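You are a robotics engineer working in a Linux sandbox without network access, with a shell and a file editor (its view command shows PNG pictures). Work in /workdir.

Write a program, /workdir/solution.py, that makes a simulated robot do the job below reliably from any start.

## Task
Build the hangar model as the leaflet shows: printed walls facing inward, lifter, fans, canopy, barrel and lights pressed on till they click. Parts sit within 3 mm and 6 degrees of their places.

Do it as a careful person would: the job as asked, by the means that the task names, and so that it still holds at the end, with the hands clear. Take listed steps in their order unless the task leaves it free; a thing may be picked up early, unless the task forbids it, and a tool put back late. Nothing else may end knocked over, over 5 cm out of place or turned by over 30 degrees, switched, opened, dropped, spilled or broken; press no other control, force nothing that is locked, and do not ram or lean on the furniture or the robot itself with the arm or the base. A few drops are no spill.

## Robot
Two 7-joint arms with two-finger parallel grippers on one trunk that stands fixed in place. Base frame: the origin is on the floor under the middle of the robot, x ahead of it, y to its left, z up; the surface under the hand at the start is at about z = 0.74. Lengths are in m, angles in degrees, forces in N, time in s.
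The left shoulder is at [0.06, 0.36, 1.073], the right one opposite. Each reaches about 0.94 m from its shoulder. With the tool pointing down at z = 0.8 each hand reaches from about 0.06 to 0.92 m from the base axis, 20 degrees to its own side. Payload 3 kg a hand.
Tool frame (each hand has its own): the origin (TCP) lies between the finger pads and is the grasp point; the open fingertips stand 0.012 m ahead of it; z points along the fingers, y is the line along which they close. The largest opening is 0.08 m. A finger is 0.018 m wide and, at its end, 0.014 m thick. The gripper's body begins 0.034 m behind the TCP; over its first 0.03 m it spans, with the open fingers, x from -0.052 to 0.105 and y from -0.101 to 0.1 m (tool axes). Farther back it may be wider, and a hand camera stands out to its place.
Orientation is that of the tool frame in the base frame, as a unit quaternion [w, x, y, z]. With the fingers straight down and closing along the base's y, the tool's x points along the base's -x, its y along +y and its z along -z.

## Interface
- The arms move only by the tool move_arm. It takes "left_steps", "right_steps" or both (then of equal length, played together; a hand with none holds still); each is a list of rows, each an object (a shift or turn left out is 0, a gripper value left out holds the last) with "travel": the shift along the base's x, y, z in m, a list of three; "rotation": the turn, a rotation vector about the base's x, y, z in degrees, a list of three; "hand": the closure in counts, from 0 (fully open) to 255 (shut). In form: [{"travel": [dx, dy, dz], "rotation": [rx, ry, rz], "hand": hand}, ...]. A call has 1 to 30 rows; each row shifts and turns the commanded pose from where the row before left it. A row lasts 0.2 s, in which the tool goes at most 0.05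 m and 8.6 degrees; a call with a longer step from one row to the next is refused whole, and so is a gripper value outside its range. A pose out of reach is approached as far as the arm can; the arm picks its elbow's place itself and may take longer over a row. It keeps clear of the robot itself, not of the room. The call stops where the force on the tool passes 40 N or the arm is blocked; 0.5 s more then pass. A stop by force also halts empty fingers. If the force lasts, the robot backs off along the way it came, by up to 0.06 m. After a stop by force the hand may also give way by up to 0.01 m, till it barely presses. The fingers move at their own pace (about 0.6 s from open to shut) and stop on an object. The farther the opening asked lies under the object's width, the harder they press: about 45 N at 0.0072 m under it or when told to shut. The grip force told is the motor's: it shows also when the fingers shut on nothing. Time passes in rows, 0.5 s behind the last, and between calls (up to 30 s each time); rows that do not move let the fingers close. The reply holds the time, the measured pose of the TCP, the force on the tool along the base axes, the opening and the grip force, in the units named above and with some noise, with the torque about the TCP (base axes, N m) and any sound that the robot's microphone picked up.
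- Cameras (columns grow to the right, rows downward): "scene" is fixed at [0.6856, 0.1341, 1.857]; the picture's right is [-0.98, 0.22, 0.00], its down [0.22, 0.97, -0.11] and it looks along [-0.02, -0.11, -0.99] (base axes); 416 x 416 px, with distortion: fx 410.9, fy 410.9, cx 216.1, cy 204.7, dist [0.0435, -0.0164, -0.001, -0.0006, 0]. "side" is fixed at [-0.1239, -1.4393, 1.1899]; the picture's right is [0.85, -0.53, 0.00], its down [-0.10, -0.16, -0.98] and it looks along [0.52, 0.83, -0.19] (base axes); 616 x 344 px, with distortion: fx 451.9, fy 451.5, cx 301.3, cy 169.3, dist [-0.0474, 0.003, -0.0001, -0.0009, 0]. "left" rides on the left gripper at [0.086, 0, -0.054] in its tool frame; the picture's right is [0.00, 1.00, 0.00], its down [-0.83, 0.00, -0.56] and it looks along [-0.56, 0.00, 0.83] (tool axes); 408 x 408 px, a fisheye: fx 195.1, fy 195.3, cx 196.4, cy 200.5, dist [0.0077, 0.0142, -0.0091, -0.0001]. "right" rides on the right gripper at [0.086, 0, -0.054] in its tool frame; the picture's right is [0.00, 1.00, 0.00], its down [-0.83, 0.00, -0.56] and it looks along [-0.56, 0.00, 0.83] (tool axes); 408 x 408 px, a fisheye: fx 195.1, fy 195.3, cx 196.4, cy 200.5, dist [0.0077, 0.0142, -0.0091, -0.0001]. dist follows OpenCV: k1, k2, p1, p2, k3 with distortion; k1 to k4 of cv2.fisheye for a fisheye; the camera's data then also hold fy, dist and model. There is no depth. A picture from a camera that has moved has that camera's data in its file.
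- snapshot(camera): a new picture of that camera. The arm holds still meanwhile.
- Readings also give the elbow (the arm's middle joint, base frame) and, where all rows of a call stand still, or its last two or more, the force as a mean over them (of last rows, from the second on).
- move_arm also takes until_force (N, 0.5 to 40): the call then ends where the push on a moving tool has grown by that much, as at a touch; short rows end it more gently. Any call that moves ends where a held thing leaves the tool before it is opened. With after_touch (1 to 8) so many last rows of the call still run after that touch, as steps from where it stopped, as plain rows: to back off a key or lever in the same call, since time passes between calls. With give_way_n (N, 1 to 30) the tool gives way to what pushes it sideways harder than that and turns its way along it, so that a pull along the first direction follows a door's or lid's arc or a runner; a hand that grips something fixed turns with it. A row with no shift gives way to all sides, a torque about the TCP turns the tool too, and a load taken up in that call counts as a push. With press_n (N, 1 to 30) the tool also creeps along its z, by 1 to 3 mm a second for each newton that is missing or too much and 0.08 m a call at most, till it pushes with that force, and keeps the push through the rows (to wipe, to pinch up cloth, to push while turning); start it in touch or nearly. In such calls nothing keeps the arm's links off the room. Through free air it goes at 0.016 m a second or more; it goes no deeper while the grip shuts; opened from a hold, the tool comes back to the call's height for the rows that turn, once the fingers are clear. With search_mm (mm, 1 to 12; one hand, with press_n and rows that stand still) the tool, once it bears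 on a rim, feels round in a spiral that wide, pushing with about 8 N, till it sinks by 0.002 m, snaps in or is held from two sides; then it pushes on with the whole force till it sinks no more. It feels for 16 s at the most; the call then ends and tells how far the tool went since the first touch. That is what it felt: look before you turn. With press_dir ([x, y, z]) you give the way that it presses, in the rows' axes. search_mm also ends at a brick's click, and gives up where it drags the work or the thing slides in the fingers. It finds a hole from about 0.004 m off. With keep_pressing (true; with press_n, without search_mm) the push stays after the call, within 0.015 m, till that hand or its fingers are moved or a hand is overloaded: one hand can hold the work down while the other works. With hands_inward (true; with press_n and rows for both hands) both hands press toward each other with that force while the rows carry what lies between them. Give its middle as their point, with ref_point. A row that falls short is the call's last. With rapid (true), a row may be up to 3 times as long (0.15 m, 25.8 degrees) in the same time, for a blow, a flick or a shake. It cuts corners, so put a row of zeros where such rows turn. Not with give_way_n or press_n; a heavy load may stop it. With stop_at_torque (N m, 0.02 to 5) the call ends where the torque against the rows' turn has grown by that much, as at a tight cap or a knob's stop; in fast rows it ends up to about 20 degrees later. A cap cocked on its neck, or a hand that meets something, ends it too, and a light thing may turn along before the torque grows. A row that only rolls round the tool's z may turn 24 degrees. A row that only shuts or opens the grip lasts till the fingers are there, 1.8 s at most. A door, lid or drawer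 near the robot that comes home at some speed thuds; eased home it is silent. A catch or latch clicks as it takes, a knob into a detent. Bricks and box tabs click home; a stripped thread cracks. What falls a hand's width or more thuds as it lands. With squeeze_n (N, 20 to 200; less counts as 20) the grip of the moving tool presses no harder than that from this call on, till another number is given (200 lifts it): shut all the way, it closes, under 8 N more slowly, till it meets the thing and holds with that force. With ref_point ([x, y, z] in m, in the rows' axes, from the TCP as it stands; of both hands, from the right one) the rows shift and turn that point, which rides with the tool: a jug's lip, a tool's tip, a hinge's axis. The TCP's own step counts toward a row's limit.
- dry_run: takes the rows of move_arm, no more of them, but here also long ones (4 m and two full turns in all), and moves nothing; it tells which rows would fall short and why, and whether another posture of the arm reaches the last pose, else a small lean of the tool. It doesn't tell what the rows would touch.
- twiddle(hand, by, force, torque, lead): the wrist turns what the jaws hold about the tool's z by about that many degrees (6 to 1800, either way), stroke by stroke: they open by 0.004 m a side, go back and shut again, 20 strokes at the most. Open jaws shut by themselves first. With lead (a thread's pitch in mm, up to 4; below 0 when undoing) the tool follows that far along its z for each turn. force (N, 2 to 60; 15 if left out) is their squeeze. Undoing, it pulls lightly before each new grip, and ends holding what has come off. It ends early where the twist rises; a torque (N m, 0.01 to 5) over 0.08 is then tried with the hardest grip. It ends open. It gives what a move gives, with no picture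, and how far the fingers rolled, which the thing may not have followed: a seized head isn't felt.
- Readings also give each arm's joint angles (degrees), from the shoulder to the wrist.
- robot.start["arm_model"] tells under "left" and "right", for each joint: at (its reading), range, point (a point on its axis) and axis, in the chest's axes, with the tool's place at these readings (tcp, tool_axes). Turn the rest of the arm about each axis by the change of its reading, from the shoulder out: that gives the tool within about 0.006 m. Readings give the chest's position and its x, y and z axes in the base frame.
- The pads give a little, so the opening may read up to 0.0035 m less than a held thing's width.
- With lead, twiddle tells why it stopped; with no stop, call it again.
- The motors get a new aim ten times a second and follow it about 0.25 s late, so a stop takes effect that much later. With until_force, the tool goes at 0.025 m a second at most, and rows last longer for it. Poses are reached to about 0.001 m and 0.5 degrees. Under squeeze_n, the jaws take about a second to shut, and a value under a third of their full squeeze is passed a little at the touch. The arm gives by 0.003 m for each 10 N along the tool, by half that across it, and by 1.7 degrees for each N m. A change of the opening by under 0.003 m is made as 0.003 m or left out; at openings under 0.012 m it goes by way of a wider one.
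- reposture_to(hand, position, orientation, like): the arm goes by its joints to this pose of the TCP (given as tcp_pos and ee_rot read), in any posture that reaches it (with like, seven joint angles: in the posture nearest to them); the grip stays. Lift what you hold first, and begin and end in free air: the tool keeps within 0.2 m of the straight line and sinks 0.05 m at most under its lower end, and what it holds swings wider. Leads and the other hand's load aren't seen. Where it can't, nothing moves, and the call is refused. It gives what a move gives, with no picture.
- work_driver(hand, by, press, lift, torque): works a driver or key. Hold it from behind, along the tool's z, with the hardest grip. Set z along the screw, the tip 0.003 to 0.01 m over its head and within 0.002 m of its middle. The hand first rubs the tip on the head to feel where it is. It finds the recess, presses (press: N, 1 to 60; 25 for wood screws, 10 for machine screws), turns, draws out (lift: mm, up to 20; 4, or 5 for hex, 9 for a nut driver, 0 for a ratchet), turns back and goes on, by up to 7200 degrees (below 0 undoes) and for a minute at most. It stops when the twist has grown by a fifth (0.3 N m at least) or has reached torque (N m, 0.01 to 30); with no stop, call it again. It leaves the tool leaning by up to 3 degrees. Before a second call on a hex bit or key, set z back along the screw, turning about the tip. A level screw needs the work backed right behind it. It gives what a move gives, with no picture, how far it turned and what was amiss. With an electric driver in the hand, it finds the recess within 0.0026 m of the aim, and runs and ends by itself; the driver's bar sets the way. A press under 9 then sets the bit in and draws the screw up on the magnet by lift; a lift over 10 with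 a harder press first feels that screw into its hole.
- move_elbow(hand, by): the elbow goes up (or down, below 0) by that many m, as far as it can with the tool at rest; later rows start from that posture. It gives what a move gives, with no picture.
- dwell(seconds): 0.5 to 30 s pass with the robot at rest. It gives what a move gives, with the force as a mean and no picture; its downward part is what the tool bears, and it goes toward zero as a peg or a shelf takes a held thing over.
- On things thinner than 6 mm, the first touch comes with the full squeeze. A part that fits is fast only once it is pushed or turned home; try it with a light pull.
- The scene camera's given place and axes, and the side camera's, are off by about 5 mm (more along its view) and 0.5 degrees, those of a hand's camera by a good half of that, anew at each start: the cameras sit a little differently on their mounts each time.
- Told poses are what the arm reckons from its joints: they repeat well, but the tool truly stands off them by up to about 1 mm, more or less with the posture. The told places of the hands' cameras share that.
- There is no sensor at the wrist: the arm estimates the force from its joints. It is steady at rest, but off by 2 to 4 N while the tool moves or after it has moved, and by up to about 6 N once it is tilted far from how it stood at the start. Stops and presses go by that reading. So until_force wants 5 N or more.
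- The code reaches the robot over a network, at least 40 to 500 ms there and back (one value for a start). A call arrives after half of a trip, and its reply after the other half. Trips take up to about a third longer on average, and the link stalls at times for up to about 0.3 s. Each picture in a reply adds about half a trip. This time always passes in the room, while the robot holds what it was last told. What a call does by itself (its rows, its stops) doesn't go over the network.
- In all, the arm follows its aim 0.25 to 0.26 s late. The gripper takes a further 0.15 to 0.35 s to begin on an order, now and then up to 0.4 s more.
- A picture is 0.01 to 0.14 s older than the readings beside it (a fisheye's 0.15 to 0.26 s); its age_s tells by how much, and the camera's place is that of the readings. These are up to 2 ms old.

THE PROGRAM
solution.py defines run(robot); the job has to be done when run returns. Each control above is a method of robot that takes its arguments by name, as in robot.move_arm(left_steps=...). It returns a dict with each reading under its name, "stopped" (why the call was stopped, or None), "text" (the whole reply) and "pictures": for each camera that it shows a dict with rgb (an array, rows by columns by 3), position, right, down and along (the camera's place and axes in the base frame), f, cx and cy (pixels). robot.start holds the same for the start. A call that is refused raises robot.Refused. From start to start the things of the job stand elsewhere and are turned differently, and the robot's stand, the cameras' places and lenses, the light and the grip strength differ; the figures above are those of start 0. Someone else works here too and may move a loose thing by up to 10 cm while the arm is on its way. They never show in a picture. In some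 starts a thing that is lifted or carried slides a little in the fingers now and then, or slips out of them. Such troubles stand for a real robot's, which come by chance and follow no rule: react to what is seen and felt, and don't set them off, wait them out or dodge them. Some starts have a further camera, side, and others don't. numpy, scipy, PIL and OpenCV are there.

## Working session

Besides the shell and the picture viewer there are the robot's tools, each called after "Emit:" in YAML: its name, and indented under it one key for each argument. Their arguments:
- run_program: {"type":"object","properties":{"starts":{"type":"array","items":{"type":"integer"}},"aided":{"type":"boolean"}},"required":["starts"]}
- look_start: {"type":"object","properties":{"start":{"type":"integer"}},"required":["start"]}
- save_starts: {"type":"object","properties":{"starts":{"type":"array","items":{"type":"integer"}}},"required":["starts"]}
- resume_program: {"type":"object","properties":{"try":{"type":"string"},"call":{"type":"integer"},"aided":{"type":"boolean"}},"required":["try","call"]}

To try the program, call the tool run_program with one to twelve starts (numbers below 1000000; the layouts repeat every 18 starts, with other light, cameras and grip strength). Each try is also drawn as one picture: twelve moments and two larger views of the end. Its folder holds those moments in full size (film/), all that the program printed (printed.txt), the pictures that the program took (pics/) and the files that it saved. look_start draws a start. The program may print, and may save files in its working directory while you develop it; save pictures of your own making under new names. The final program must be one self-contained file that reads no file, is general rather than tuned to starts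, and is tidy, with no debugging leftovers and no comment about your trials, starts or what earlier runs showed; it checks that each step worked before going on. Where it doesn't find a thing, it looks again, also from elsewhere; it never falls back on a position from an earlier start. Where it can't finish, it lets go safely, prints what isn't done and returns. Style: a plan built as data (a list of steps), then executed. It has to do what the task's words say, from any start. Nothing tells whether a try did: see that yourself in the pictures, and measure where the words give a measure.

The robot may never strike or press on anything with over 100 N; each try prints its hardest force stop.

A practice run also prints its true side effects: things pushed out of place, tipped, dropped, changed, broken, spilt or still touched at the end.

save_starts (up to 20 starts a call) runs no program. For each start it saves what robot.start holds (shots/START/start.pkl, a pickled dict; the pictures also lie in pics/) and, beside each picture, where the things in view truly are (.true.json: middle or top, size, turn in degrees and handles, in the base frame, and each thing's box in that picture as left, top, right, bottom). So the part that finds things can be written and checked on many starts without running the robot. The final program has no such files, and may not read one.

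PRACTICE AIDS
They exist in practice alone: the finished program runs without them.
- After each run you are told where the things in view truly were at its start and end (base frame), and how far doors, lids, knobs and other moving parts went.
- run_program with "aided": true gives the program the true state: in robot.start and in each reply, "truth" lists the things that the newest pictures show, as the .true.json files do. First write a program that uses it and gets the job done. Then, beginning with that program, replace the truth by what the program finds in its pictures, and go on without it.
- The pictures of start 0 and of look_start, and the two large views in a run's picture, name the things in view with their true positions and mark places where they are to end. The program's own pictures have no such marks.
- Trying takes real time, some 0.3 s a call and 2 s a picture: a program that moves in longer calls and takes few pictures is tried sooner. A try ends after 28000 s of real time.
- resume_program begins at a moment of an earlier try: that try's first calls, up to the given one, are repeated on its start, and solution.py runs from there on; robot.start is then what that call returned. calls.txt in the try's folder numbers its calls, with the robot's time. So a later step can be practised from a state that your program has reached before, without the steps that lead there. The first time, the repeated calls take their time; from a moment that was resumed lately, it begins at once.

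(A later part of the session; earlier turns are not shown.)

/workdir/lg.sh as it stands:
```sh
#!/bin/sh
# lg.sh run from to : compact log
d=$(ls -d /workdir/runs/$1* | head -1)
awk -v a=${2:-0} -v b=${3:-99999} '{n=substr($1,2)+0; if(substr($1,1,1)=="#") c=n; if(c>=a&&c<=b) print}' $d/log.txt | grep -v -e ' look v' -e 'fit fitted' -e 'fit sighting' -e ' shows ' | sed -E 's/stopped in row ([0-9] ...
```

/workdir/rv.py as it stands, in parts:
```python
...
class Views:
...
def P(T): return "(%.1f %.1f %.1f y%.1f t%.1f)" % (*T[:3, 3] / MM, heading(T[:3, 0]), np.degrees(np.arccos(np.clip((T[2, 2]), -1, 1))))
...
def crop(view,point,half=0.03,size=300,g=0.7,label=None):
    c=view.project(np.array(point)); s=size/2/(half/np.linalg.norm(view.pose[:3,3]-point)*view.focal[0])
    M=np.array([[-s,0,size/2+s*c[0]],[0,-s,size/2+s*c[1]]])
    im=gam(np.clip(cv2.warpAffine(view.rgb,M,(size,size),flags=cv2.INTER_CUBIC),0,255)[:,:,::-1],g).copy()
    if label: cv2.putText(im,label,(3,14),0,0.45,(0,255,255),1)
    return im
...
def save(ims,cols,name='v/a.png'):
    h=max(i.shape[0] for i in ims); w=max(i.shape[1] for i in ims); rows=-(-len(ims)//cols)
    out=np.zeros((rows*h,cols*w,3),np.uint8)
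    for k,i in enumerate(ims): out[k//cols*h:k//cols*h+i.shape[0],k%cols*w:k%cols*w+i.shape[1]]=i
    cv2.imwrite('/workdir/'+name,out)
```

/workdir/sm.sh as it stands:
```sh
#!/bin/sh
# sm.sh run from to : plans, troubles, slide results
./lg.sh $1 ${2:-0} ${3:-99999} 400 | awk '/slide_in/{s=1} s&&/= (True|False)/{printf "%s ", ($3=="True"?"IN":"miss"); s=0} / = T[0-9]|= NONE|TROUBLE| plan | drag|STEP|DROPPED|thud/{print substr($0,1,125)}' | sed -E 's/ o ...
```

```bash
cd /workdir && cat > t57.py <<'E'
# t57.py run name from to : belief vs truth for a wall at each study
exec(open('rv.py').read())
import sys
r,name,a,b=sys.argv[1],sys.argv[2],int(sys.argv[3]),int(sys.argv[4])
V=Views(r); last=None
for k,d in enumerate(V.raw):
    if a<=d['call']<=b:
        tr=[t for t in (d['truth'] or []) if name.split()[0] in t['name']]
        bel=[P(T) for kd,T,bu in d['things'] if kd.name==name]
        s=str([{kk:vv for kk,vv in t.items() if kk not in('name','box','boxes')} for t in tr][:1])[:170]+' '+str(bel)
        if s!=last: print(k,d['call'],d['tag'],s)
        last=s
E
python3 t57.py 029_start77 "window wall" 600 800; sed -n 1,400p src/p4_find.py | grep -n "def " ; grep -n "def print_score" -A22 src/p4_find.py; grep -n "def fallen_fits" -B8 -A26 src/p4_find.py
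```

```text
184 603 fit [{'centre': [0.852, 0.285, 0.79], 'size': [0.081, 0.003, 0.068], 'yaw': -88.0, 'tilt': 0, 'foot_top_z': [0.756, 0.824]}] ['(849.6 284.9 756.0 y-90.1 t0.0)']
190 629 look_from [{'centre': [0.786, 0.163, 0.76], 'size': [0.081, 0.003, 0.068], 'yaw': -79.0, 'tilt': 88, 'foot_top_z': [0.75, 0.771]}] ['(813.4 161.8 750.2 y-89.0 t0.3)']
194 639 look_from [{'centre': [0.786, 0.163, 0.76], 'size': [0.081, 0.003, 0.068], 'yaw': -79.0, 'tilt': 88, 'foot_top_z': [0.75, 0.771]}] ['(752.6 156.7 761.8 y100.4 t93.1)']
197 648 take [{'centre': [0.786, 0.163, 0.76], 'size': [0.081, 0.003, 0.068], 'yaw': -79.0, 'tilt': 88, 'foot_top_z': [0.75, 0.771]}] ['(752.5 156.0 761.6 y100.6 t92.3)']
199 656 set_down [{'centre': [0.477, -0.003, 0.761], 'size': [0.081, 0.003, 0.068], 'yaw': -45.0, 'tilt': 90, 'foot_top_z': [0.759, 0.763]}] []
200 664 look_from [{'centre': [0.477, -0.002, 0.742], 'size': [0.081, 0.003, 0.068], 'yaw': -45.0, 'tilt': 90, 'foot_top_z': [0.74, 0.743]}] ['(452.7 -27.0 743.9 y134.9 t90.0)']
203 675 take [{'centre': [0.477, -0.002, 0.742], 'size': [0.081, 0.003, 0.068], 'yaw': -45.0, 'tilt': 90, 'foot_top_z': [0.74, 0.743]}] ['(501.1 21.5 741.5 y-45.3 t89.9)']
205 684 sight [{'centre': [0.798, 0.283, 0.833], 'size': [0.081, 0.003, 0.068], 'yaw': -159.0, 'tilt': 90, 'foot_top_z': [0.792, 0.873]}] []
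206 686 sight [{'centre': [0.799, 0.282, 0.82], 'size': [0.081, 0.003, 0.068], 'yaw': -177.0, 'tilt': 90, 'foot_top_z': [0.779, 0.86]}] []
207 697 look_from [{'centre': [0.8, 0.282, 0.796], 'size': [0.081, 0.003, 0.068], 'yaw': 3.0, 'tilt': 90, 'foot_top_z': [0.756, 0.837]}] ['(798.8 317.3 796.6 y-167.9 t90.0)']
210 707 take [{'centre': [0.8, 0.282, 0.796], 'size': [0.081, 0.003, 0.068], 'yaw': 3.0, 'tilt': 90, 'foot_top_z': [0.756, 0.837]}] ['(803.0 247.8 796.2 y131.0 t89.8)']
212 714 sight [{'centre': [0.748, 0.282, 0.826], 'size': [0.081, 0.003, 0.068], 'yaw': -87.0, 'tilt': 180, 'foot_top_z': [0.792, 0.86]}] []
213 716 sight [{'centre': [0.749, 0.281, 0.814], 'size': [0.081, 0.003, 0.068], 'yaw': -87.0, 'tilt': 180, 'foot_top_z': [0.779, 0.848]}] []
214 723 sight [{'centre': [0.749, 0.278, 0.823], 'size': [0.081, 0.003, 0.068], 'yaw': -87.0, 'tilt': 180, 'foot_top_z': [0.789, 0.857]}] []
215 725 sight [{'centre': [0.749, 0.281, 0.812], 'size': [0.081, 0.003, 0.068], 'yaw': -87.0, 'tilt': 180, 'foot_top_z': [0.778, 0.847]}] []
216 740 look_from [{'centre': [0.749, 0.278, 0.79], 'size': [0.081, 0.003, 0.068], 'yaw': -87.0, 'tilt': 179, 'foot_top_z': [0.756, 0.824]}] ['(748.7 280.1 756.3 y93.3 t0.0)']
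221 758 sight [{'centre': [0.78, 0.055, 0.892], 'size': [0.081, 0.003, 0.068], 'yaw': 90.0, 'tilt': 180, 'foot_top_z': [0.858, 0.926]}] []
222 760 sight [{'centre': [0.78, 0.054, 0.877], 'size': [0.081, 0.003, 0.068], 'yaw': 90.0, 'tilt': 180, 'foot_top_z': [0.842, 0.911]}] []
223 767 sight [{'centre': [0.779, 0.053, 0.886], 'size': [0.081, 0.003, 0.068], 'yaw': 90.0, 'tilt': 179, 'foot_top_z': [0.851, 0.92]}] []
224 769 sight [{'centre': [0.78, 0.054, 0.877], 'size': [0.081, 0.003, 0.068], 'yaw': 90.0, 'tilt': 179, 'foot_top_z': [0.842, 0.911]}] []
225 773 sight [{'centre': [0.779, 0.054, 0.885], 'size': [0.081, 0.003, 0.068], 'yaw': 90.0, 'tilt': 179, 'foot_top_z': [0.851, 0.92]}] []
226 775 sight [{'centre': [0.78, 0.055, 0.876], 'size': [0.081, 0.003, 0.068], 'yaw': 90.0, 'tilt': 180, 'foot_top_z': [0.842, 0.91]}] []
227 780 sight [{'centre': [0.779, 0.052, 0.886], 'size': [0.081, 0.003, 0.068], 'yaw': 90.0, 'tilt': 180, 'foot_top_z': [0.852, 0.92]}] []
228 782 sight [{'centre': [0.779, 0.055, 0.875], 'size': [0.081, 0.003, 0.068], 'yaw': 90.0, 'tilt': 180, 'foot_top_z': [0.841, 0.909]}] []
229 790 fit [{'centre': [0.779, 0.054, 0.8], 'size': [0.081, 0.003, 0.068], 'yaw': 90.0, 'tilt': 180, 'foot_top_z': [0.766, 0.834]}] ['(779.0 53.5 764.6 y-90.0 t0.1)']
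9:def ground_grid(xs, ys, z, cell):
14:def square_round(centre, half):
18:def level_at(z, slack=1 * MM, lean=0.003):
22:def peaks(image, spacing, count):
28:def find_base(view):
51:def calibrate(views, base):
58:    def residuals(x):
76:    def centre(self):
80:    def upright(self):
84:    def cover(self):
87:    def overlaps(self, other):
96:    def __init__(self, slabs):
99:    def height(self, points):
106:    def lowered(self, points, poses):
112:    def rests(self, shape, T):
132:def resting(shape, T, slack=1):
143:    def __init__(self, view, covers):
148:    def sees(self, point):
151:    def says(self, paint, pixels, goodwill):
158:def ground_evidence(witnesses, paint, grid, goodwill=0.0):
166:def paint_score(witnesses, shape, poses, count=None, but=None, goodwill=0.0):
181:def paint_share(witnesses, shape, T):
187:def spun(poses, angles, pivots, places):
195:def differs(kind, A, B):
202:def distinct(kind, poses, scores, count):
210:def guesses(kind, up, witnesses, floor, grid, count, rng):
247:    def quality(self):
251:    def sound(self):
255:    def convincing(self):
263:def sighting_near(kind, witnesses, floor, place):
276:def sightings(kind, witnesses, floor, grid, count=1):
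293:def socket_evidence(views, T):
305:def refits(views, floor, shape, T):
316:def judged(kind, witnesses, floor, poses):
320:    def reverse(T):
339:def fallen_fits(kind, witnesses, floor, place):
354:def quarter_turns(shape):
331-    elif kind.fold == ROUND:
332-        T = reverse(max(fits, key=lambda fit: fit[1])[0])
333-        fits.append(fit_edges(views, shape, T, resting(shape, T), (2, 1.5)))
334-    score, area = paint_score(witnesses, shape, np.array([T for T, _ in fits]))
335-    T, share = fits[np.argmax(0.5 * score / (area.max() + 1) + [share for _, share in fits])]
336-    return Sighting(T, paint_share(witnesses, shape, T), share)
337-
338-
339:def fallen_fits(kind, witnesses, floor, place):
340-    """Fits for a wall that has fallen near this place, where it may lean on anything."""
341-    shape, rng, views = kind.shape, np.random.default_rng(1), [witness.view for witness in witnesses]
342-    for T in [T for up in kind.ups for T in guesses(kind, up, witnesses, floor, square_round(place, 0.15), 6, rng)]:
343-        for step in np.linspace(8, 1, 12) * MM:
344-            tries = [T] + [shifted(swung(T, 1.5 * noise[:3] / shape.radius, apply(T, shape.centre)), noise[3:])
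345-                           for noise in rng.normal(0, step, (40, 6))]
346-            T = tries[paint_score(witnesses, shape, np.array(tries), 400)[0].argmax()]
347-        for S in T @ quarter_turns(shape):
348-            S, share = fit_edges(views, shape, S, reaches=(12, 10, 8, 6, 4, 3, 2, 1.5))
349-            flat = swung(S, swing_onto(S[:3, 1] * np.sign(S[2, 1]), Z), apply(S, shape.centre))
350-            flat = floor.lowered(shape.corners, flat)
351-            yield flat if np.less(gap(S, flat), (3 * MM, 2.5)).all() else S, share
352-
353-
354-def quarter_turns(shape):
355-    return np.array([swung(np.eye(4), Y * k * np.pi / 2, shape.centre) for k in range(4)])
```

```bash
cd /workdir && grep -n -i "wall" src/p2_models.py; grep -n "def wall" -A22 src/p2_models.py; grep -n "def print_score" -A22 src/p*.py | cut -d- -f3-; sed -n 66,186p src/p4_find.py; cat > t58.py <<'E'
exec(open('rv.py').read())
V=Views('029_start77')
ims=[crop(V[k],(0.8,0.282,0.796),0.075,400,0.6,'v%d'%k) for k in (207,208,209)]+[crop(V[k],(0.749,0.278,0.79),0.075,400,0.6,'v%d'%k) for k in (216,217,218)]
save(ims,3)
E
python3 t58.py
```

```text
60:def wall_shape(ground, prints):
73:    walls = [box((-40.5, 40.5), (y - 1.5, y + 1.5), (6, 74)) for y in filled]
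74:    return Shape([box((-40, 40), (-70, 70), (0, 6), "wood")] + ridges + walls, spacing=2, grain=6)
123:def wall_kind(name, ground, prints):
125:    return Kind(name, wall_shape(ground, prints), grips, (Y, -Y))
144:WINDOW_WALL = wall_kind("window wall", "pale", [
146:PIPE_WALL = wall_kind("pipe wall", "leaf", [
148:DOOR_WALL = wall_kind("door wall", "orange", [on_front(rectangle((-23.5, 23.5), (0.2, 51)), GREYER, "pale")])
149:WALLS = (WINDOW_WALL, PIPE_WALL, DOOR_WALL)
60:def wall_shape(ground, prints):
61-    marks = [on_front(rectangle((-40.4, 40.4), (0.1, 62)), None, ground),
62-             on_front(rectangle((-40.4, 40.4), (62, 67.9)), None, "dark"),
63-             Mark([(-40, -1.5, 62), (40, -1.5, 62)], DARKER, (0, -1, 0), closed=False)]
64-    return Shape([box((-40.5, 40.5), (-1.5, 1.5), (0, 68), "pale")], marks + prints, spacing=1.5, grain=3)
65-
66-
67-def pipe(x, z, tint, paint):
68-    return on_front([(x, z), (32.5, z), (32.5, z + 5), (x + 4, z + 5), (x + 4, 62), (x, 62)], tint, paint)
69-
70-
71-def holder_shape(filled):
72-    ridges = [box((-40, 40), sorted((y + 2 * s, y + 9 * s)), (6, 20), "wood") for y in SLOTS for s in (1, -1)]
73-    walls = [box((-40.5, 40.5), (y - 1.5, y + 1.5), (6, 74)) for y in filled]
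74-    return Shape([box((-40, 40), (-70, 70), (0, 6), "wood")] + ridges + walls, spacing=2, grain=6)
75-
76-
77-def leaflet_shape():
78-    profile = [(0, 0), (193, 0), (193, 265), (158, 265), (0, 8)]
79-    return Shape([Solid(*([(x, y, z) for y, z in profile] for x in (-212, 212)), "white")], spacing=8, grain=20)
80-
81-
82-def fan_shape():
--
123:def wall_kind(name, ground, prints):
124-    grips = [Grip((x, 0, 56), 3, cost=abs(x) / 30) for x in (0, -20, 20)]
125-    return Kind(name, wall_shape(ground, prints), grips, (Y, -Y))
126-
127-
128-ROUND = 24
129-BASE = Kind("base", base_shape(), [Grip((*POSTS[1], 57), 6.5, X)])
130-MAT = Kind("mat", Shape([box((-400, 400), (-150, 150), (-10, 0), "dark", "green")], spacing=8, grain=20))
131-LEAFLET = Kind("leaflet", leaflet_shape())
132-HOLDER = Kind("holder", holder_shape(()), fold=2)
133-FULL_HOLDER = holder_shape(SLOTS)
134-BARREL = Kind("barrel", Shape([cylinder(10.9, (0, 30), "red")], grain=2),
135-              [Grip((0, 0, 18), 21.5), Grip((0, 0, 15), 30, Z, 0.5)], (Z, X, -Z), ROUND)
136-HULL = Kind("lifter", hull_shape(), [Grip((-9, 0, 12), 32), Grip((9, 0, 12), 32, cost=0.3)])
137-FAN = Kind("fan", fan_shape(), [Grip((0, 0, 7), 20.5), Grip((0, 0, 6.4), 12.8, Z, 0.5)], (Z, X, -Z), ROUND)
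138-CANOPY = Kind("canopy", canopy_shape(), [Grip((0, 0, 7), 20), Grip((0, 0, 6), 26, X, 0.6)], (Z, X, Y, -X, -Y, -Z))
139-PILLAR = Kind("pillar", pillar_shape(),
140-              [Grip((0, 0, 57), 22), Grip((0, 0, 40), 22, cost=0.3), Grip((0, 0, 35), 70, Z, 0.5)], (Z, X), 4, True)
141-RAIL = Kind("rail", rail_shape(), [Grip((x, 47.5, 5), 22, cost=abs(x + 30) / 60) for x in (-30, -65, 30, 65)]
142-            + [Grip((-95, y, 5), 22, X, 1.3 - y / 100) for y in (10, -12, -42)])
143-LIGHT = Kind("light", light_shape(), [Grip((0, 0, 8), 16.2)], (Z, X), ROUND)
144-WINDOW_WALL = wall_kind("window wall", "pale", [
145-    on_front(rectangle((x - 8.5, x + 8.5), (31, 52.7)), DARKER, "slate") for x in (-20, 0, 20)])
src/p3_vision.py:211:def print_score(views, shape, T):
    """The length of the shape's print that the views bear out, less a share of what they ought to show."""
    found = filter(None, (match_edges(view, shape, T, 1.5) for view in views))
    return sum((m.lengths * (m.weights * np.exp(-0.5 * m.offsets ** 2) - 0.3))[shape.tint[m.index].any(1)].sum()
               for m in found)


def crosswise_support(view, shape, T):
    """The length of the edges that agree, and of all. Those across the picture count most: a slide moves them."""
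    m = match_edges(view, shape, T, 1.5)
    if not m:
        return 0.0, 0.0
    lengths = m.lengths * (0.25 + m.normals[:, 1] ** 2)
    return (lengths * m.weights * np.exp(-m.offsets ** 2)).sum(), lengths.sum()

# ---------------------------------------------------------------- finding the parts

@dataclass(eq=False)
class Thing:
    kind: Kind
    pose: np.ndarray
    built: bool = False

    @property
    def centre(self):
        return apply(self.pose, self.kind.shape.centre)

    @property
    def upright(self):
        return self.pose[2, 2] > 0.99

    @property
    def cover(self):
        return self.kind.shape, self.pose

    def overlaps(self, other):
        T, cores = inverse(other.pose) @ self.pose, [solid.corners.mean(0) for solid in self.kind.shape.solids]
        return any(other.kind.shape.distance(apply(T, points)).min() < depth
                   for points, depth in ((self.kind.shape.skin, -3 * MM), (cores, 0)))


class Floor:
    """The table with the level slabs that lie on it."""

    def __init__(self, slabs):
        self.slabs = [(inverse(slab.pose), slab.kind.shape.solids[0].corners.max(0), slab.pose[2, 3]) for slab in slabs]

    def height(self, points):
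        z = np.full(points.shape[:-1], TABLE_Z)
        for back, half, top in self.slabs:
            local = np.abs(apply(back, points))
            z[(local[..., 0] < half[0]) & (local[..., 1] < half[1])] = top
        return z

    def lowered(self, points, poses):
        """The poses raised or lowered till the points just touch."""
        placed, poses = apply(poses, points), poses.copy()
        poses[..., 2, 3] += (self.height(placed) - placed[..., 2]).max(-1)
        return poses

    def rests(self, shape, T):
        """How the thing may lie at about this pose: level or, across a step, leaning."""
        ground = self.height(apply(T, shape.edge))
        found = [self.lowered(shape.edge, T)]
        if np.ptp(ground) == 0:
            return found
        middle = np.average(shape.skin, 0, np.linalg.norm(shape.patch, axis=1))
        outward = unit(shape.edge[ground < ground.max()].mean(0) - shape.edge[ground == ground.max()].mean(0))
        ways = [np.zeros(3)] + [turn(Z, a)[:3, 0] for a in range(0, 360, 30)]
        for weight in (middle, middle + outward * 0.15 * shape.radius):
            T = found[0]
            for step in [3 * MM] * 6 + [1 * MM] * 4:
                poses = np.array([swung(T, way * step / shape.radius, apply(T, middle)) for way in ways])
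                poses = self.lowered(shape.edge, poses)
                T = poses[apply(poses, [weight])[:, 0, 2].argmin()]
            if all(gap(T, other)[1] > 2 for other in found):
                found.append(T)
        return found


def resting(shape, T, slack=1):
    """A prior that keeps the height, within some slack, and unless the thing leans its tilt."""
    up, height = T[2, :3], apply(T, shape.centre)[2]
    play = 1 if np.abs(up).max() > 0.9999 else 8
    spread = 0.15 * MM * np.r_[slack, [play / shape.radius / 4] * 2]
    return lambda S: np.r_[apply(S, shape.centre)[2] - height, S[:2, :3] @ up] / spread


class Witness:
    """A view's evidence for the paints of a shape, with what is known to be something else left out."""

    def __init__(self, view, covers):
        self.view, self.covers = view.behind(covers), [cover for cover in covers if cover[0] is not MAT.shape]
        mask = view.mask(self.covers)
        self.masks = cv2.merge([mask, 0.6 * mask + 0.4 * view.mask([])])

    def sees(self, point):
        return sample(self.masks, self.view.project(point)[None, None])[0, 0, 0] > 0.5

    def says(self, paint, pixels, goodwill):
        """For each pixel: the evidence, with the goodwill added where it is in sight, and the pixel's weight."""
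        said = sample(self.masks, pixels)
        said[..., 0] *= sample(self.view.evidence(paint), pixels) + goodwill
        return said


def ground_evidence(witnesses, paint, grid, goodwill=0.0):
    total = 0
    for witness in witnesses:
        nearness = np.linalg.norm(grid - witness.view.pose[:3, 3], axis=-1, keepdims=True) ** -3
        total = total + nearness * witness.says(paint, witness.view.project(grid), goodwill)
    return np.float32(total[..., 0] / (total[..., 1] + 1))


def paint_score(witnesses, shape, poses, count=None, but=None, goodwill=0.0):
    """For each pose: the evidence summed over the shape's pixels, and the number of these pixels."""
    chosen = np.random.default_rng(0).permutation(len(shape.skin))[:count]
    total = np.zeros((len(poses), 2))
    for paint in set(shape.paint[chosen]) - {None, but}:
        index = chosen[shape.paint[chosen] == paint]
        for witness in witnesses:
            to_camera = np.float32(inverse(witness.view.pose) @ poses)
            points = apply(to_camera, np.float32(shape.skin[index]))
            facing = -(np.float32(shape.patch[index]) @ to_camera[:, :3, :3].swapaxes(1, 2) * points).sum(-1)
            area = np.maximum(facing, 0) * (points ** 2).sum(-1) ** -1.5 * witness.view.focal.prod()
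            total += (witness.says(paint, witness.view.pixels(points), goodwill) * area[..., None]).sum(1)
    return total.T * len(shape.skin) / len(chosen)


def paint_share(witnesses, shape, T):
    """The mean evidence over the shape's pixels. Iron doesn't count, since any shadow looks like it."""
    score, area = paint_score(witnesses, shape, T[None], but="iron")[:, 0]
    return score / (area + 10)
```

View /workdir/v/a.png

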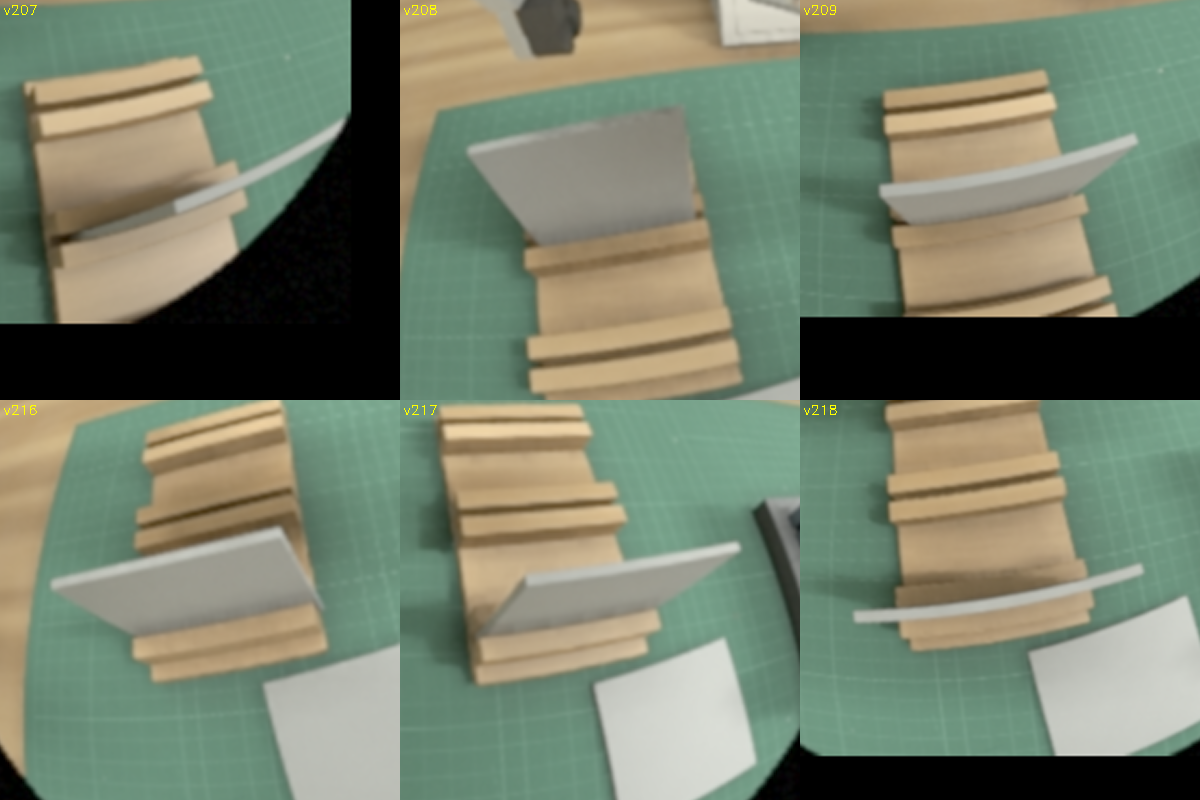

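```bash
cd /workdir; ./lg.sh 029_start77 458 492 150 | head -50; echo; ./sm.sh 029_start63 150 2000 | cut -c1-125 | head -60
```

```text
#458 = T1.6 left(797.8 285.1 818.1 y90.0 t0.0) c0.9 op19 > left(732.3 101.6 827.1 y-179.9 t0.1) c0.7 op19 True 0.1s
#458 pick pipe wall(797.8 285.1 756.1 y-90.0 t0.0) left(797.8 285.1 818.1 y90.0 t0.0) c0.9 op19
#459 . l 4 [0. 0. 0.] hand=194 -> [892.6 271. 888.6] F [-1.5, -1.2, 0.0] op19.0 
#460 . l 19 [-95.04 13.03 -31.24] -> [797.7 283.9 857.7] F [-2.2, -4.2, 0.6] op19.0 
#461 resting_pose pipe wall(797.8 285.1 756.1 y-90.0 t0.0) (797.8 285.1 756.1 y-90.0 t0.0) [v133]
#461 = True 0.2s
#461 = (797.7 284.3 756.1 y-90.2 t0.0) 0.3s
#462 . l 17 [ 0.02 0.35 -36.62] uf=11 -> [797.6 284.9 821.3] F [-1.0, -1.6, 0.7] op19.0 
#463 . l 4 [ 0.12 -0.65 -3.22] -> [798. 284. 817.9] F [-1.1, -2.2, 0.1] op19.0 
#464 resting_pose pipe wall(797.8 285.1 756.1 y-90.0 t0.0) (797.7 284.3 756.1 y-90.2 t0.0) [v133 v134]
#464 = True 0.2s
#464 = (797.7 284.2 756.0 y-90.1 t0.0) 0.3s
#465 . l 4 [0. 0. 0.] hand=255 -> [797.9 284. 818. ] F [-1.4, -2.2, 0.2] op2.8 
#466 . l 6 [ 0. 0. 25.] -> [797.8 284.2 842.8] F [-0.6, -2.0, 0.4] op3.2 
#467 . l 8 [-11.12 -31. 86.75] -> [797.2 283.9 929.2] F [-0.8, -3.4, 0.0] op0.0 STOP4 the held thing left the tool; the commanded pose is now the meas
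#467 free_hands
#468 . l 18 [-277.44 76.22 203.9 ] -> [ 519.7 360.9 1133.6] F [-0.3, -3.2, 0.5] op0.0 
#469 . l repo 0 0.0 hand=left position=[0.519756, 0.360124, 1.1331] orientation=[0, 0, 1, 0] like=[0.4602471946298112, -17.487521417197733, -0.3930291
#469 look_at_base
#470 . l 20 [ 190.16 -400.21 -204.2 ] -> [710.4 -40.4 928.6] F [-1.8, -1.9, 1.0] op0.0 
#471 study pipe wall(797.4 284.1 750.0 y-90.3 t0.2)
#472 . l 4 [0. 0. 0.] hand=0 -> [710.3 -40.4 928.6] F [-2.0, -1.9, 1.0] op80.0 
#473 . l 15 [113.53 239.66 -69.37] -> [823.6 199.7 859.2] F [-1.3, -3.7, 1.4] op80.0 
#475 . l 11 [ 16.68 155.21 0. ] -> [840.4 355.1 859.8] F [-0.1, -3.8, 0.2] op80.0 
#477 . l 9 [ 52.19 -83.86 23.71] -> [892.6 270.8 882.6] F [0.6, -1.9, 0.9] op80.0 
#478 follow pipe wall(797.4 284.1 750.0 y-90.3 t0.2) [v136 v137 v138]
#478 = False 0.4s
#478 fit measure holder (796.4 285.1 749.8 y89.9 t0.1) [-0.02 1.71 0.26 | -0.03 -0.05 -0.04] 0.48
#478 = True 12.4s
#479 . l 4 [0. 0. 0.] hand=0 -> [892.6 270.8 882.7] F [0.5, -2.1, 0.6] op80.0 
#480 . l 9 [-62.18 -55.1 -33.18] -> [829.8 215.5 849.6] F [-1.3, -2.1, -0.4] op80.0 
#482 . l 11 [ 13.32 155.45 0. ] -> [843.8 371.2 849.6] F [0.6, -2.9, 0.4] op80.0 
#484 . l 12 [ 41.82 -120.86 -34.78] -> [885.7 250.5 815. ] F [-0.8, -1.1, -1.3] op80.0 
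#485 follow pipe wall(779.4 294.2 691.4 y-36.8 t43.5) [v139 v140 v141]
#485 fit measure holder (797.5 285.2 749.6 y89.9 t0.2) [0.16 -1.08 -0.17 | -0.10 0.01 -0.05] 0.39
#485 = True 13.7s
#486 . l 4 [0. 0. 0.] hand=0 -> [885.7 250.5 815.1] F [-0.9, -1.3, -1.1] op80.0 
#487 . l 11 [-113.09 -50.51 49.69] -> [772.6 199.7 864.5] F [1.0, -0.6, 1.1] op80.0 
#489 . l 11 [ 17.79 156.4 0. ] -> [790.5 356.5 864.6] F [-1.4, -3.4, 0.0] op80.0 
#491 . l 10 [ 91.75 -84.35 23.71] -> [881.9 271.8 888.2] F [-1.4, -2.2, 0.2] op80.0 
#492 follow pipe wall(746.6 285.2 823.4 y-90.1 t0.1) [v142 v143 v144]
#492 fit measure holder (797.5 284.8 750.0 y89.9 t0.1) [-0.42 0.00 0.43 | 0.16 -0.03 0.03] 0.40
#492 = True 13.4s
#492 TROUBLE the pipe wall isn't where it was
#492 free_hands

#152 plan pillar(592.8 212.9 750.3 y66.1 t0.0) (773.2 60.6 765.3 y-90.0 t0.1) next_transfer
#154 = T2.1 left(592.9 212.9 815.8 y156.1 t0.0) c0.6 > left(773.4 60.6 830.8 y-180.0 t0.1) c1.4 True 0.2s
IN #171 STEP 9 pillar(95, 60, 0) clock 395
#180 plan pillar(685.6 409.9 750.1 y87.1 t0.0) (773.2 -34.3 765.5 y-90.0 t0.1) next_transfer
#182 = T3.9 left(685.6 408.0 817.4 y-92.9 t10.0) c1.0 > left(771.4 -34.4 832.9 y-180.0 t9.9) c2.0 True 0.9s
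IN #202 STEP 10 door wall(47.5, 60, 0) clock 469
#211 plan door wall(695.5 335.3 756.1 y-89.9 t0.0) (773.1 13.2 765.8 y-90.0 t0.1) next_transfer
#213 = T2.8 left(695.5 335.3 818.1 y90.1 t0.0) c0.8 > left(773.2 13.1 827.8 y90.0 t0.1) c2.0 True 0.2s
#223 . l 4 [0. 0. 0.] hand=191 -> [714.8 257.5 929.6] F [0.3, -1.2, -1.6].2 thud 
#224 DROPPED
#235 plan door wall(714.6 257.7 750.2 y-89.9 t0.3) (773.3 13.6 765.2 y-89.9 t0.2) next_transfer
#237 = T3.4 left(714.8 257.9 812.2 y90.1 t0.3) c0.8 > left(773.4 13.5 827.2 y90.1 t0.2) c2.5 True 0.2s
#240 TROUBLE the door wall isn't where it was
#251 plan door wall(714.6 257.7 750.2 y-89.9 t0.3) (773.4 13.2 765.2 y-90.0 t0.0) next_transfer
#253 = T4.2 left(714.8 277.9 816.6 y90.1 t0.3) c0.8 > left(773.4 33.2 831.7 y90.0 t0.0) c2.4 True 0.3s
#256 TROUBLE the door wall isn't where it was
#267 plan door wall(714.6 257.7 750.2 y-89.9 t0.3) (773.3 13.3 765.3 y-90.0 t0.1) next_transfer
#269 = T4.4 left(714.8 257.9 812.2 y90.1 t0.3) c1.3 > left(773.4 13.3 827.3 y90.0 t0.1) c3.0 True 0.3s
#272 TROUBLE the door wall isn't where it was
#283 plan door wall(714.6 257.7 750.2 y-89.9 t0.3) (773.5 13.3 765.4 y-90.0 t0.1) next_transfer
#285 = T5.2 left(714.8 277.9 816.6 y90.1 t0.3) c1.3 > left(773.5 33.2 831.9 y90.0 t0.1) c2.9 True 0.4s
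#288 TROUBLE the door wall isn't where it was
#299 plan door wall(714.6 257.7 750.2 y-89.9 t0.3) (773.7 13.2 765.3 y-90.0 t0.1) next_transfer
#301 = T5.4 left(714.8 257.9 812.2 y90.1 t0.3) c1.8 > left(773.7 13.2 827.3 y90.0 t0.1) c3.5 True 0.4s
miss miss miss miss miss miss miss miss #368 TROUBLE the door wall doesn't go home
IN #395 plan door wall(718.9 256.1 763.6 y-91.0 t74.7) poses next_transfer
#395 plan door wall(718.9 256.1 763.6 y-91.0 t74.7) poses drag
#395 TROUBLE there is no way to take the door wall
#395 STEP 11 pipe wall(-95, 12.5, 0) clock 870
#404 plan pipe wall(747.5 335.4 756.1 y-89.9 t0.0) (725.8 155.7 765.2 y-0.0 t0.1) next_transfer
#406 = T1.5 left(747.5 335.4 818.1 y90.1 t0.0) c0.8 > left(725.9 155.6 827.2 y180.0 t0.1) c0.7 True 0.1s
#416 . l 4 [0. 0. 0.] hand=191 -> [737.7 252.5 929.7] F [0.1, -2.0, -2.2].2 thud 
#417 DROPPED
#435 plan pipe wall(747.8 220.1 753.3 y-53.7 t88.9) poses next_transfer
#435 plan pipe wall(747.8 220.1 753.3 y-53.7 t88.9) poses drag
#437 = T13.2 left(780.6 243.6 767.6 y105.0 t0.0) c0.0 > left(720.6 243.6 767.6 y105.0 t0.0) c0.0 False 0.3s
#437 drag pipe wall(747.8 220.1 753.3 y-53.7 t88.9) T13.2 left(780.6 243.6 767.6 y105.0 t0.0) c0.0 > left(720.6 243.6 767
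#453 plan pipe wall(688.8 219.9 752.6 y-53.5 t86.6) poses next_transfer
#453 plan pipe wall(688.8 219.9 752.6 y-53.5 t86.6) poses drag
#455 = T13.1 left(750.6 239.7 770.1 y105.0 t0.0) c0.0 > left(690.6 239.7 770.1 y105.0 t0.0) c0.0 False 0.3s
#455 drag pipe wall(688.8 219.9 752.6 y-53.5 t86.6) T13.1 left(750.6 239.7 770.1 y105.0 t0.0) c0.0 > left(690.6 239.7 770
#471 plan pipe wall(637.7 219.8 751.4 y-54.1 t89.7) poses next_transfer
#471 plan pipe wall(637.7 219.8 751.4 y-54.1 t89.7) poses drag
#471 TROUBLE there is no way to take the pipe wall
#482 plan pipe wall(637.9 219.6 751.6 y-53.9 t89.7) poses next_transfer
#482 plan pipe wall(637.9 219.6 751.6 y-53.9 t89.7) poses drag
#482 TROUBLE there is no way to take the pipe wall
#493 plan pipe wall(637.7 219.6 751.5 y-54.0 t89.7) poses next_transfer
#493 plan pipe wall(637.7 219.6 751.5 y-54.0 t89.7) poses drag
#493 TROUBLE there is no way to take the pipe wall
#504 plan pipe wall(637.8 219.7 751.4 y-54.0 t89.7) poses next_transfer
#504 plan pipe wall(637.8 219.7 751.4 y-54.0 t89.7) poses drag
#504 TROUBLE there is no way to take the pipe wall
#504 STEP 12 window wall(-47.5, 60, 0) clock 1225
#513 plan window wall(799.5 335.5 756.1 y-89.9 t0.0) (773.0 108.0 765.1 y-89.9 t0.1) next_transfer
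#515 = T2.0 left(799.5 335.5 818.1 y90.1 t0.0) c0.9 > left(773.1 107.9 827.1 y90.1 t0.1) c1.1 True 0.1s
#525 . l 4 [0. 0. 0.] hand=191 -> [797.1 311.2 929.5] F [0.0, -1.7, -1.1].2 thud 
#526 DROPPED
#544 TROUBLE the window wall isn't where it was
#620 TROUBLE the window wall isn't where it was
```

```bash
cd /workdir && cat src/p5_arm.py
```

```text
# ---------------------------------------------------------------- the arms

DOWN = turn(Y, 180)
ROW_TRAVEL, ROW_SINK, ROW_TURN, MAX_ROWS = 0.035, 0.015, 8.0, 30
FULL_OPENING = 0.08
TOOL_LENGTH, WRIST_OFFSET, WRIST_REACH, LINK_RADIUS, HANDS_APART = 0.207, 0.088, 0.71, 0.11, 0.23
TOUCH_FORCE, MOST_LEAN = 8, 56


class Trouble(Exception):
    """Something went otherwise than planned; the step is tried again from what is seen."""


def tool_pose(position, yaw=0.0, pitch=0.0):
    """Fingers down; the camera looks toward the yaw, and the pitch swings the fingers that way."""
    return pose(position) @ turn(Z, yaw) @ turn(Y, -pitch) @ DOWN


def fingertips_at(point, yaw=0.0, pitch=0.0):
    """The tool's pose with the lowest part of its fingertips at the point."""
    return tool_pose(point, yaw, pitch) @ pose(-Z * FINGERTIP - X * np.sign(pitch) * 9 * MM)


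class Chain:
    """An arm's joints, to foresee the postures that a path leads through. No joint may go left of the fence."""

    def __init__(self, model, chest):
        self.first, self.limits, self.fence = np.array(model["at"]), np.transpose(model["range"]), np.inf
        self.axes, self.points = model["axis"] @ chest[:3, :3].T, apply(chest, model["point"])
        self.tool = chest @ pose(model["tcp"], np.transpose(model["tool_axes"]))

    def placed(self, angles):
        """The tool's pose, and each joint's axis and place."""
        T, axes, points = np.eye(4), [], []
        for axis, point, angle in zip(self.axes, self.points, np.radians(angles - self.first)):
            axes.append(T[:3, :3] @ axis)
            points.append(T[:3, :3] @ point + T[:3, 3])
            T = swung(T, axes[-1] * angle, points[-1])
        return T @ self.tool, np.array(axes), np.array(points)

    def follow(self, angles, poses, margin=1):
        """The angles after a path on which the joints move least. None if one nears a limit or the elbow swings out."""
        for goal in poses + 3 * poses[-1:]:
            tool, axes, points = self.placed(angles)
            slack = np.minimum(angles - self.limits[0], self.limits[1] - angles).min()
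            if slack < 3 * margin or points[:, 1].max() > self.fence - 0.005 * margin or abs(axes[3, 2]) > 0.65:
                return None
            rates = np.hstack([np.cross(axes, tool[:3, 3] - points), axes])
            miss = np.r_[(goal - tool)[:3, 3], rotation_vector(goal[:3, :3] @ tool[:3, :3].T)]
            angles = angles + np.degrees(rates @ np.linalg.solve(rates.T @ rates + 1e-6 * np.eye(6), miss))
        return angles if np.abs(miss).max() < MM else None


class Arm:
    """One arm. It keeps track of the pose it was last told (aim) and of what it holds."""

    def __init__(self, robot, hand):
        self.robot, self.hand, self.side = robot, hand, SIDE[hand]
        self.reply = robot.start
        self.aim = self.tool
        chest = pose(robot.start["chest position"], np.transpose(robot.start["chest axes"]))
        self.chain = Chain(robot.start["arm_model"][hand], chest)
        self.shoulder = self.chain.points[0]
        self.home = tool_pose(self.shoulder + (0.46, 0, 0.06))
        self.home_angles = self.chain.follow(self.chain.first, self.between(self.aim, self.home))
        self.mount = inverse(self.tool) @ told_camera_pose(robot.snapshot(camera=hand)["pictures"][hand])
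        self.grey = 100.0
        self.load = self.grasp = self.first_grasp = self.source = None
        self.clicks = 0

    def reading(self, name):
        return np.array(self.reply[f"{self.hand}_{name}"])

    @property
    def tool(self):
        return pose(self.reading("tcp_pos"), Rotation.from_quat(np.roll(self.reading("ee_rot"), -1)).as_matrix())

    @property
    def opening(self):
        return float(self.reading("opening"))

    def wrist(self, tools):
        """The way from the shoulder to the wrist joint."""
        z = tools[..., :3, 2]
        flange = tools[..., :3, 3] - TOOL_LENGTH * z - self.shoulder
        return flange - WRIST_OFFSET * unit(flange - z * (flange * z).sum(-1, keepdims=True))

    def joint_points(self, tool):
        return self.shoulder + self.wrist(tool) + JOINT_POINTS

    def posture(self, tools):
        """The wrist's distance from the shoulder, the tool's lean, and its yaw with the arm's own heading."""
        x, z, wrist = tools[..., :3, 0], tools[..., :3, 2], self.wrist(tools)
        ahead = heading(wrist.T)
        yaw = heading(((z - Z) * -x[..., 2:] / (1 - z[..., 2:] + 1e-9) - x).T)
        middle = ahead - 45 * self.side
        lean = np.degrees(np.arccos(np.clip(-z[..., 2], -1, 1)))
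        return np.linalg.norm(wrist, axis=-1), lean, middle + wrapped(yaw - middle), ahead

    def strain(self, tools):
        """A cost for standing at each tool pose; infinite out of reach and near the other arm's home."""
        stretch, lean, yaw, ahead = self.posture(tools)
        twist = np.abs(yaw - ahead + 45 * self.side)
        cost = 0.5 + np.abs(stretch - 0.5) + np.maximum(np.abs(stretch - 0.51) - 0.15, 0) / 0.04
        cost += lean / 40 + np.abs(yaw - ahead) / 400
        ends = tools[:, :2, 3], tools[:, :2, 3] - TOOL_LENGTH * tools[:, :2, 2]
        apart = np.linalg.norm(ends - self.home[:2, 3] * (1, -1), axis=-1).min(0) > HANDS_APART
        within = (stretch < WRIST_REACH) & (stretch > 0.24) & (twist < 152 - lean / 2) & (lean < MOST_LEAN)
        return np.where(within & apart, cost, np.inf)

    def between(self, A, B, travel=ROW_TRAVEL, swing=ROW_TURN):
        """Poses from A to B that turn the way the wrist can go."""
        a, b = (np.r_[T[:3, 3], swing_onto(-Z, T[:3, 2]), self.posture(T)[2]] for T in (A, B))
        angle = np.degrees(np.linalg.norm(b[3:6] - a[3:6])) + abs(b[6] - a[6])
        n = int(np.ceil(max(np.linalg.norm(b[:3] - a[:3]) / travel, angle / swing, 1)))
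        return [pose(c[:3], cv2.Rodrigues(c[3:6])[0]) @ turn(Z, c[6]) @ DOWN for c in np.linspace(a, b, n + 1)[1:]]

    def at_ease(self, tool):
        """Whether the arm gets from its home down to this pose with room to spare."""
        wrist = self.wrist(tool)
        if tool[2, 2] < -0.99 and wrist[0] > 0.4:
            return (self.shoulder + wrist)[1] < self.chain.fence - 0.015
        above = raised(tool, TABLE_Z + 0.13)
        poses = self.between(self.home, above, 0.08, 20) + [above] + self.between(above, tool, 0.08)
        return self.chain.follow(self.home_angles, poses, 3) is not None

    def path(self, waypoints, travel=ROW_TRAVEL):
        poses = [self.aim]
        for T in waypoints:
            steepness = max(unit((poses[-1] - T)[:3, 3])[2], 0.01)
            poses += self.between(poses[-1], T, min(travel, ROW_SINK / steepness)) + [T]
        return poses[1:] + poses[-1:]

    def can_follow(self, waypoints):
        return self.chain.follow(self.reading("joint angles"), self.path(waypoints)) is not None

    def rows(self, poses):
        return {f"{self.hand}_steps": [{"travel": (B[:3, 3] - A[:3, 3]).tolist(),
                                        "rotation": np.degrees(rotation_vector(B[:3, :3] @ A[:3, :3].T)).tolist()}
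                                       for A, B in zip([self.aim] + poses, poses)]}

    def can_reach(self, *waypoints):
        poses = [self.aim]
        for T in waypoints:
            poses += self.between(poses[-1], T, 0.3, 45)
        try:
            return "fall short" not in self.robot.dry_run(**self.rows(poses[1:]))["text"]
        except self.robot.Refused:
            return False

    def command(self, control="move_arm", **arguments):
        try:
            self.reply = getattr(self.robot, control)(**arguments)
        except self.robot.Refused as refusal:
            raise Trouble(f"the {self.hand} arm refuses: {refusal}") from refusal
        self.clicks += any(word in str(self.reply.get("heard")) for word in ("snap", "click"))
        return self.reply["stopped"]

    def send(self, poses, **options):
        """Plays the poses. Tells why the arm stopped on the way, if it did."""
        for k in range(0, len(poses), MAX_ROWS):
            part, start = poses[k:k + MAX_ROWS], self.aim
            stopped, self.aim = self.command(**self.rows(part), **options), part[-1]
            distance, angle = gap(self.aim, self.tool)
            if stopped and "row's line" in stopped:
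                way = unit(part[-1][:3, 3] - start[:3, 3])
                self.aim = shifted(start, way * (way @ (self.tool - start)[:3, 3]))
            elif stopped or distance > 0.015 or angle > 5:
                stopped, self.aim = stopped or "it fell short", self.tool
            if gap(self.aim, self.tool)[0] > 4 * MM:
                self.aim = pose(self.tool[:3, 3], self.aim[:3, :3])
            if stopped:
                return stopped
        return None

    def move(self, *waypoints, travel=ROW_TRAVEL, **options):
        stopped = self.send(self.path(waypoints, travel), **options)
        if stopped:
            raise Trouble(f"the {self.hand} arm: {stopped}")

    def straighten(self):
        """At home, undoes the drift that the posture and the aim have gathered."""
        stopped = self.command("reposture_to", hand=self.hand, position=self.home[:3, 3].tolist(),
                               orientation=[0, 0, 1, 0], like=self.home_angles.tolist())
        self.aim = self.tool if stopped else self.home

    def ease(self, *waypoints):
        """A slow move close to things, which ends at a touch."""
        self.move(*waypoints, travel=3 * MM, until_force=TOUCH_FORCE + 3)

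    def feel(self, shift, force=TOUCH_FORCE, travel=1.5 * MM):
        """Goes straight on till the tool meets that force. Tells whether it did."""
        stopped = self.send(self.between(self.aim, shifted(self.aim, shift), travel), until_force=force)
        if stopped and "force" not in stopped:
            raise Trouble(f"the {self.hand} arm: {stopped}")
        return bool(stopped)

    def settle(self, goal, point=(0, 0, 0), within=0.3 * MM):
        """Comes down onto the goal again and again, making up for what the point (tool axes) missed the last time."""
        for gain in (1, 0.9, 0.6, 0.6, 0.5, 0.5, 0.5):
            roll = np.degrees(twist_between(self.tool, goal)[5])
            miss = apply(goal, point) - apply(self.tool @ turn(Z, roll), point)
            if np.linalg.norm(miss[:2]) < within and abs(roll) < within / MM and miss[2] > -MM:
                return
            aim = shifted(self.aim @ turn(Z, gain * roll), gain * miss)
            self.ease(shifted(aim, Z * 7 * MM), aim)
            within *= 1.08

    def press(self, force, rocks=0, axis=Y):
        """Pushes down, giving way sideways; rocks so often about the axis unless there is a click; eases off."""
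        def push(newtons, angles=6 * (0,)):
            poses = [swung(self.aim, axis * np.radians(angle), self.aim[:3, 3]) for angle in angles]
            self.send(poses, press_n=newtons, press_dir=[0, 0, -1], give_way_n=2)

        push(force)
        for _ in range(rocks):
            if not self.clicks:
                push(force, (1, 2, 3, 3, 2, 1, 0, -1, -2, -3, -3, -2, -1, 0))
        push(3)
        self.aim = self.tool

    def grip(self, opening):
        counts = int(np.clip(255 * (1 - opening / FULL_OPENING), 0, 255))
        if self.command(**{f"{self.hand}_steps": [{"hand": counts}, {}, {}, {}]}):
            self.aim = self.tool

    def look(self):
        picture = self.robot.snapshot(camera=self.hand)["pictures"][self.hand]
        return View(picture, self.tool, self.mount, self.opening, self.grey)
```

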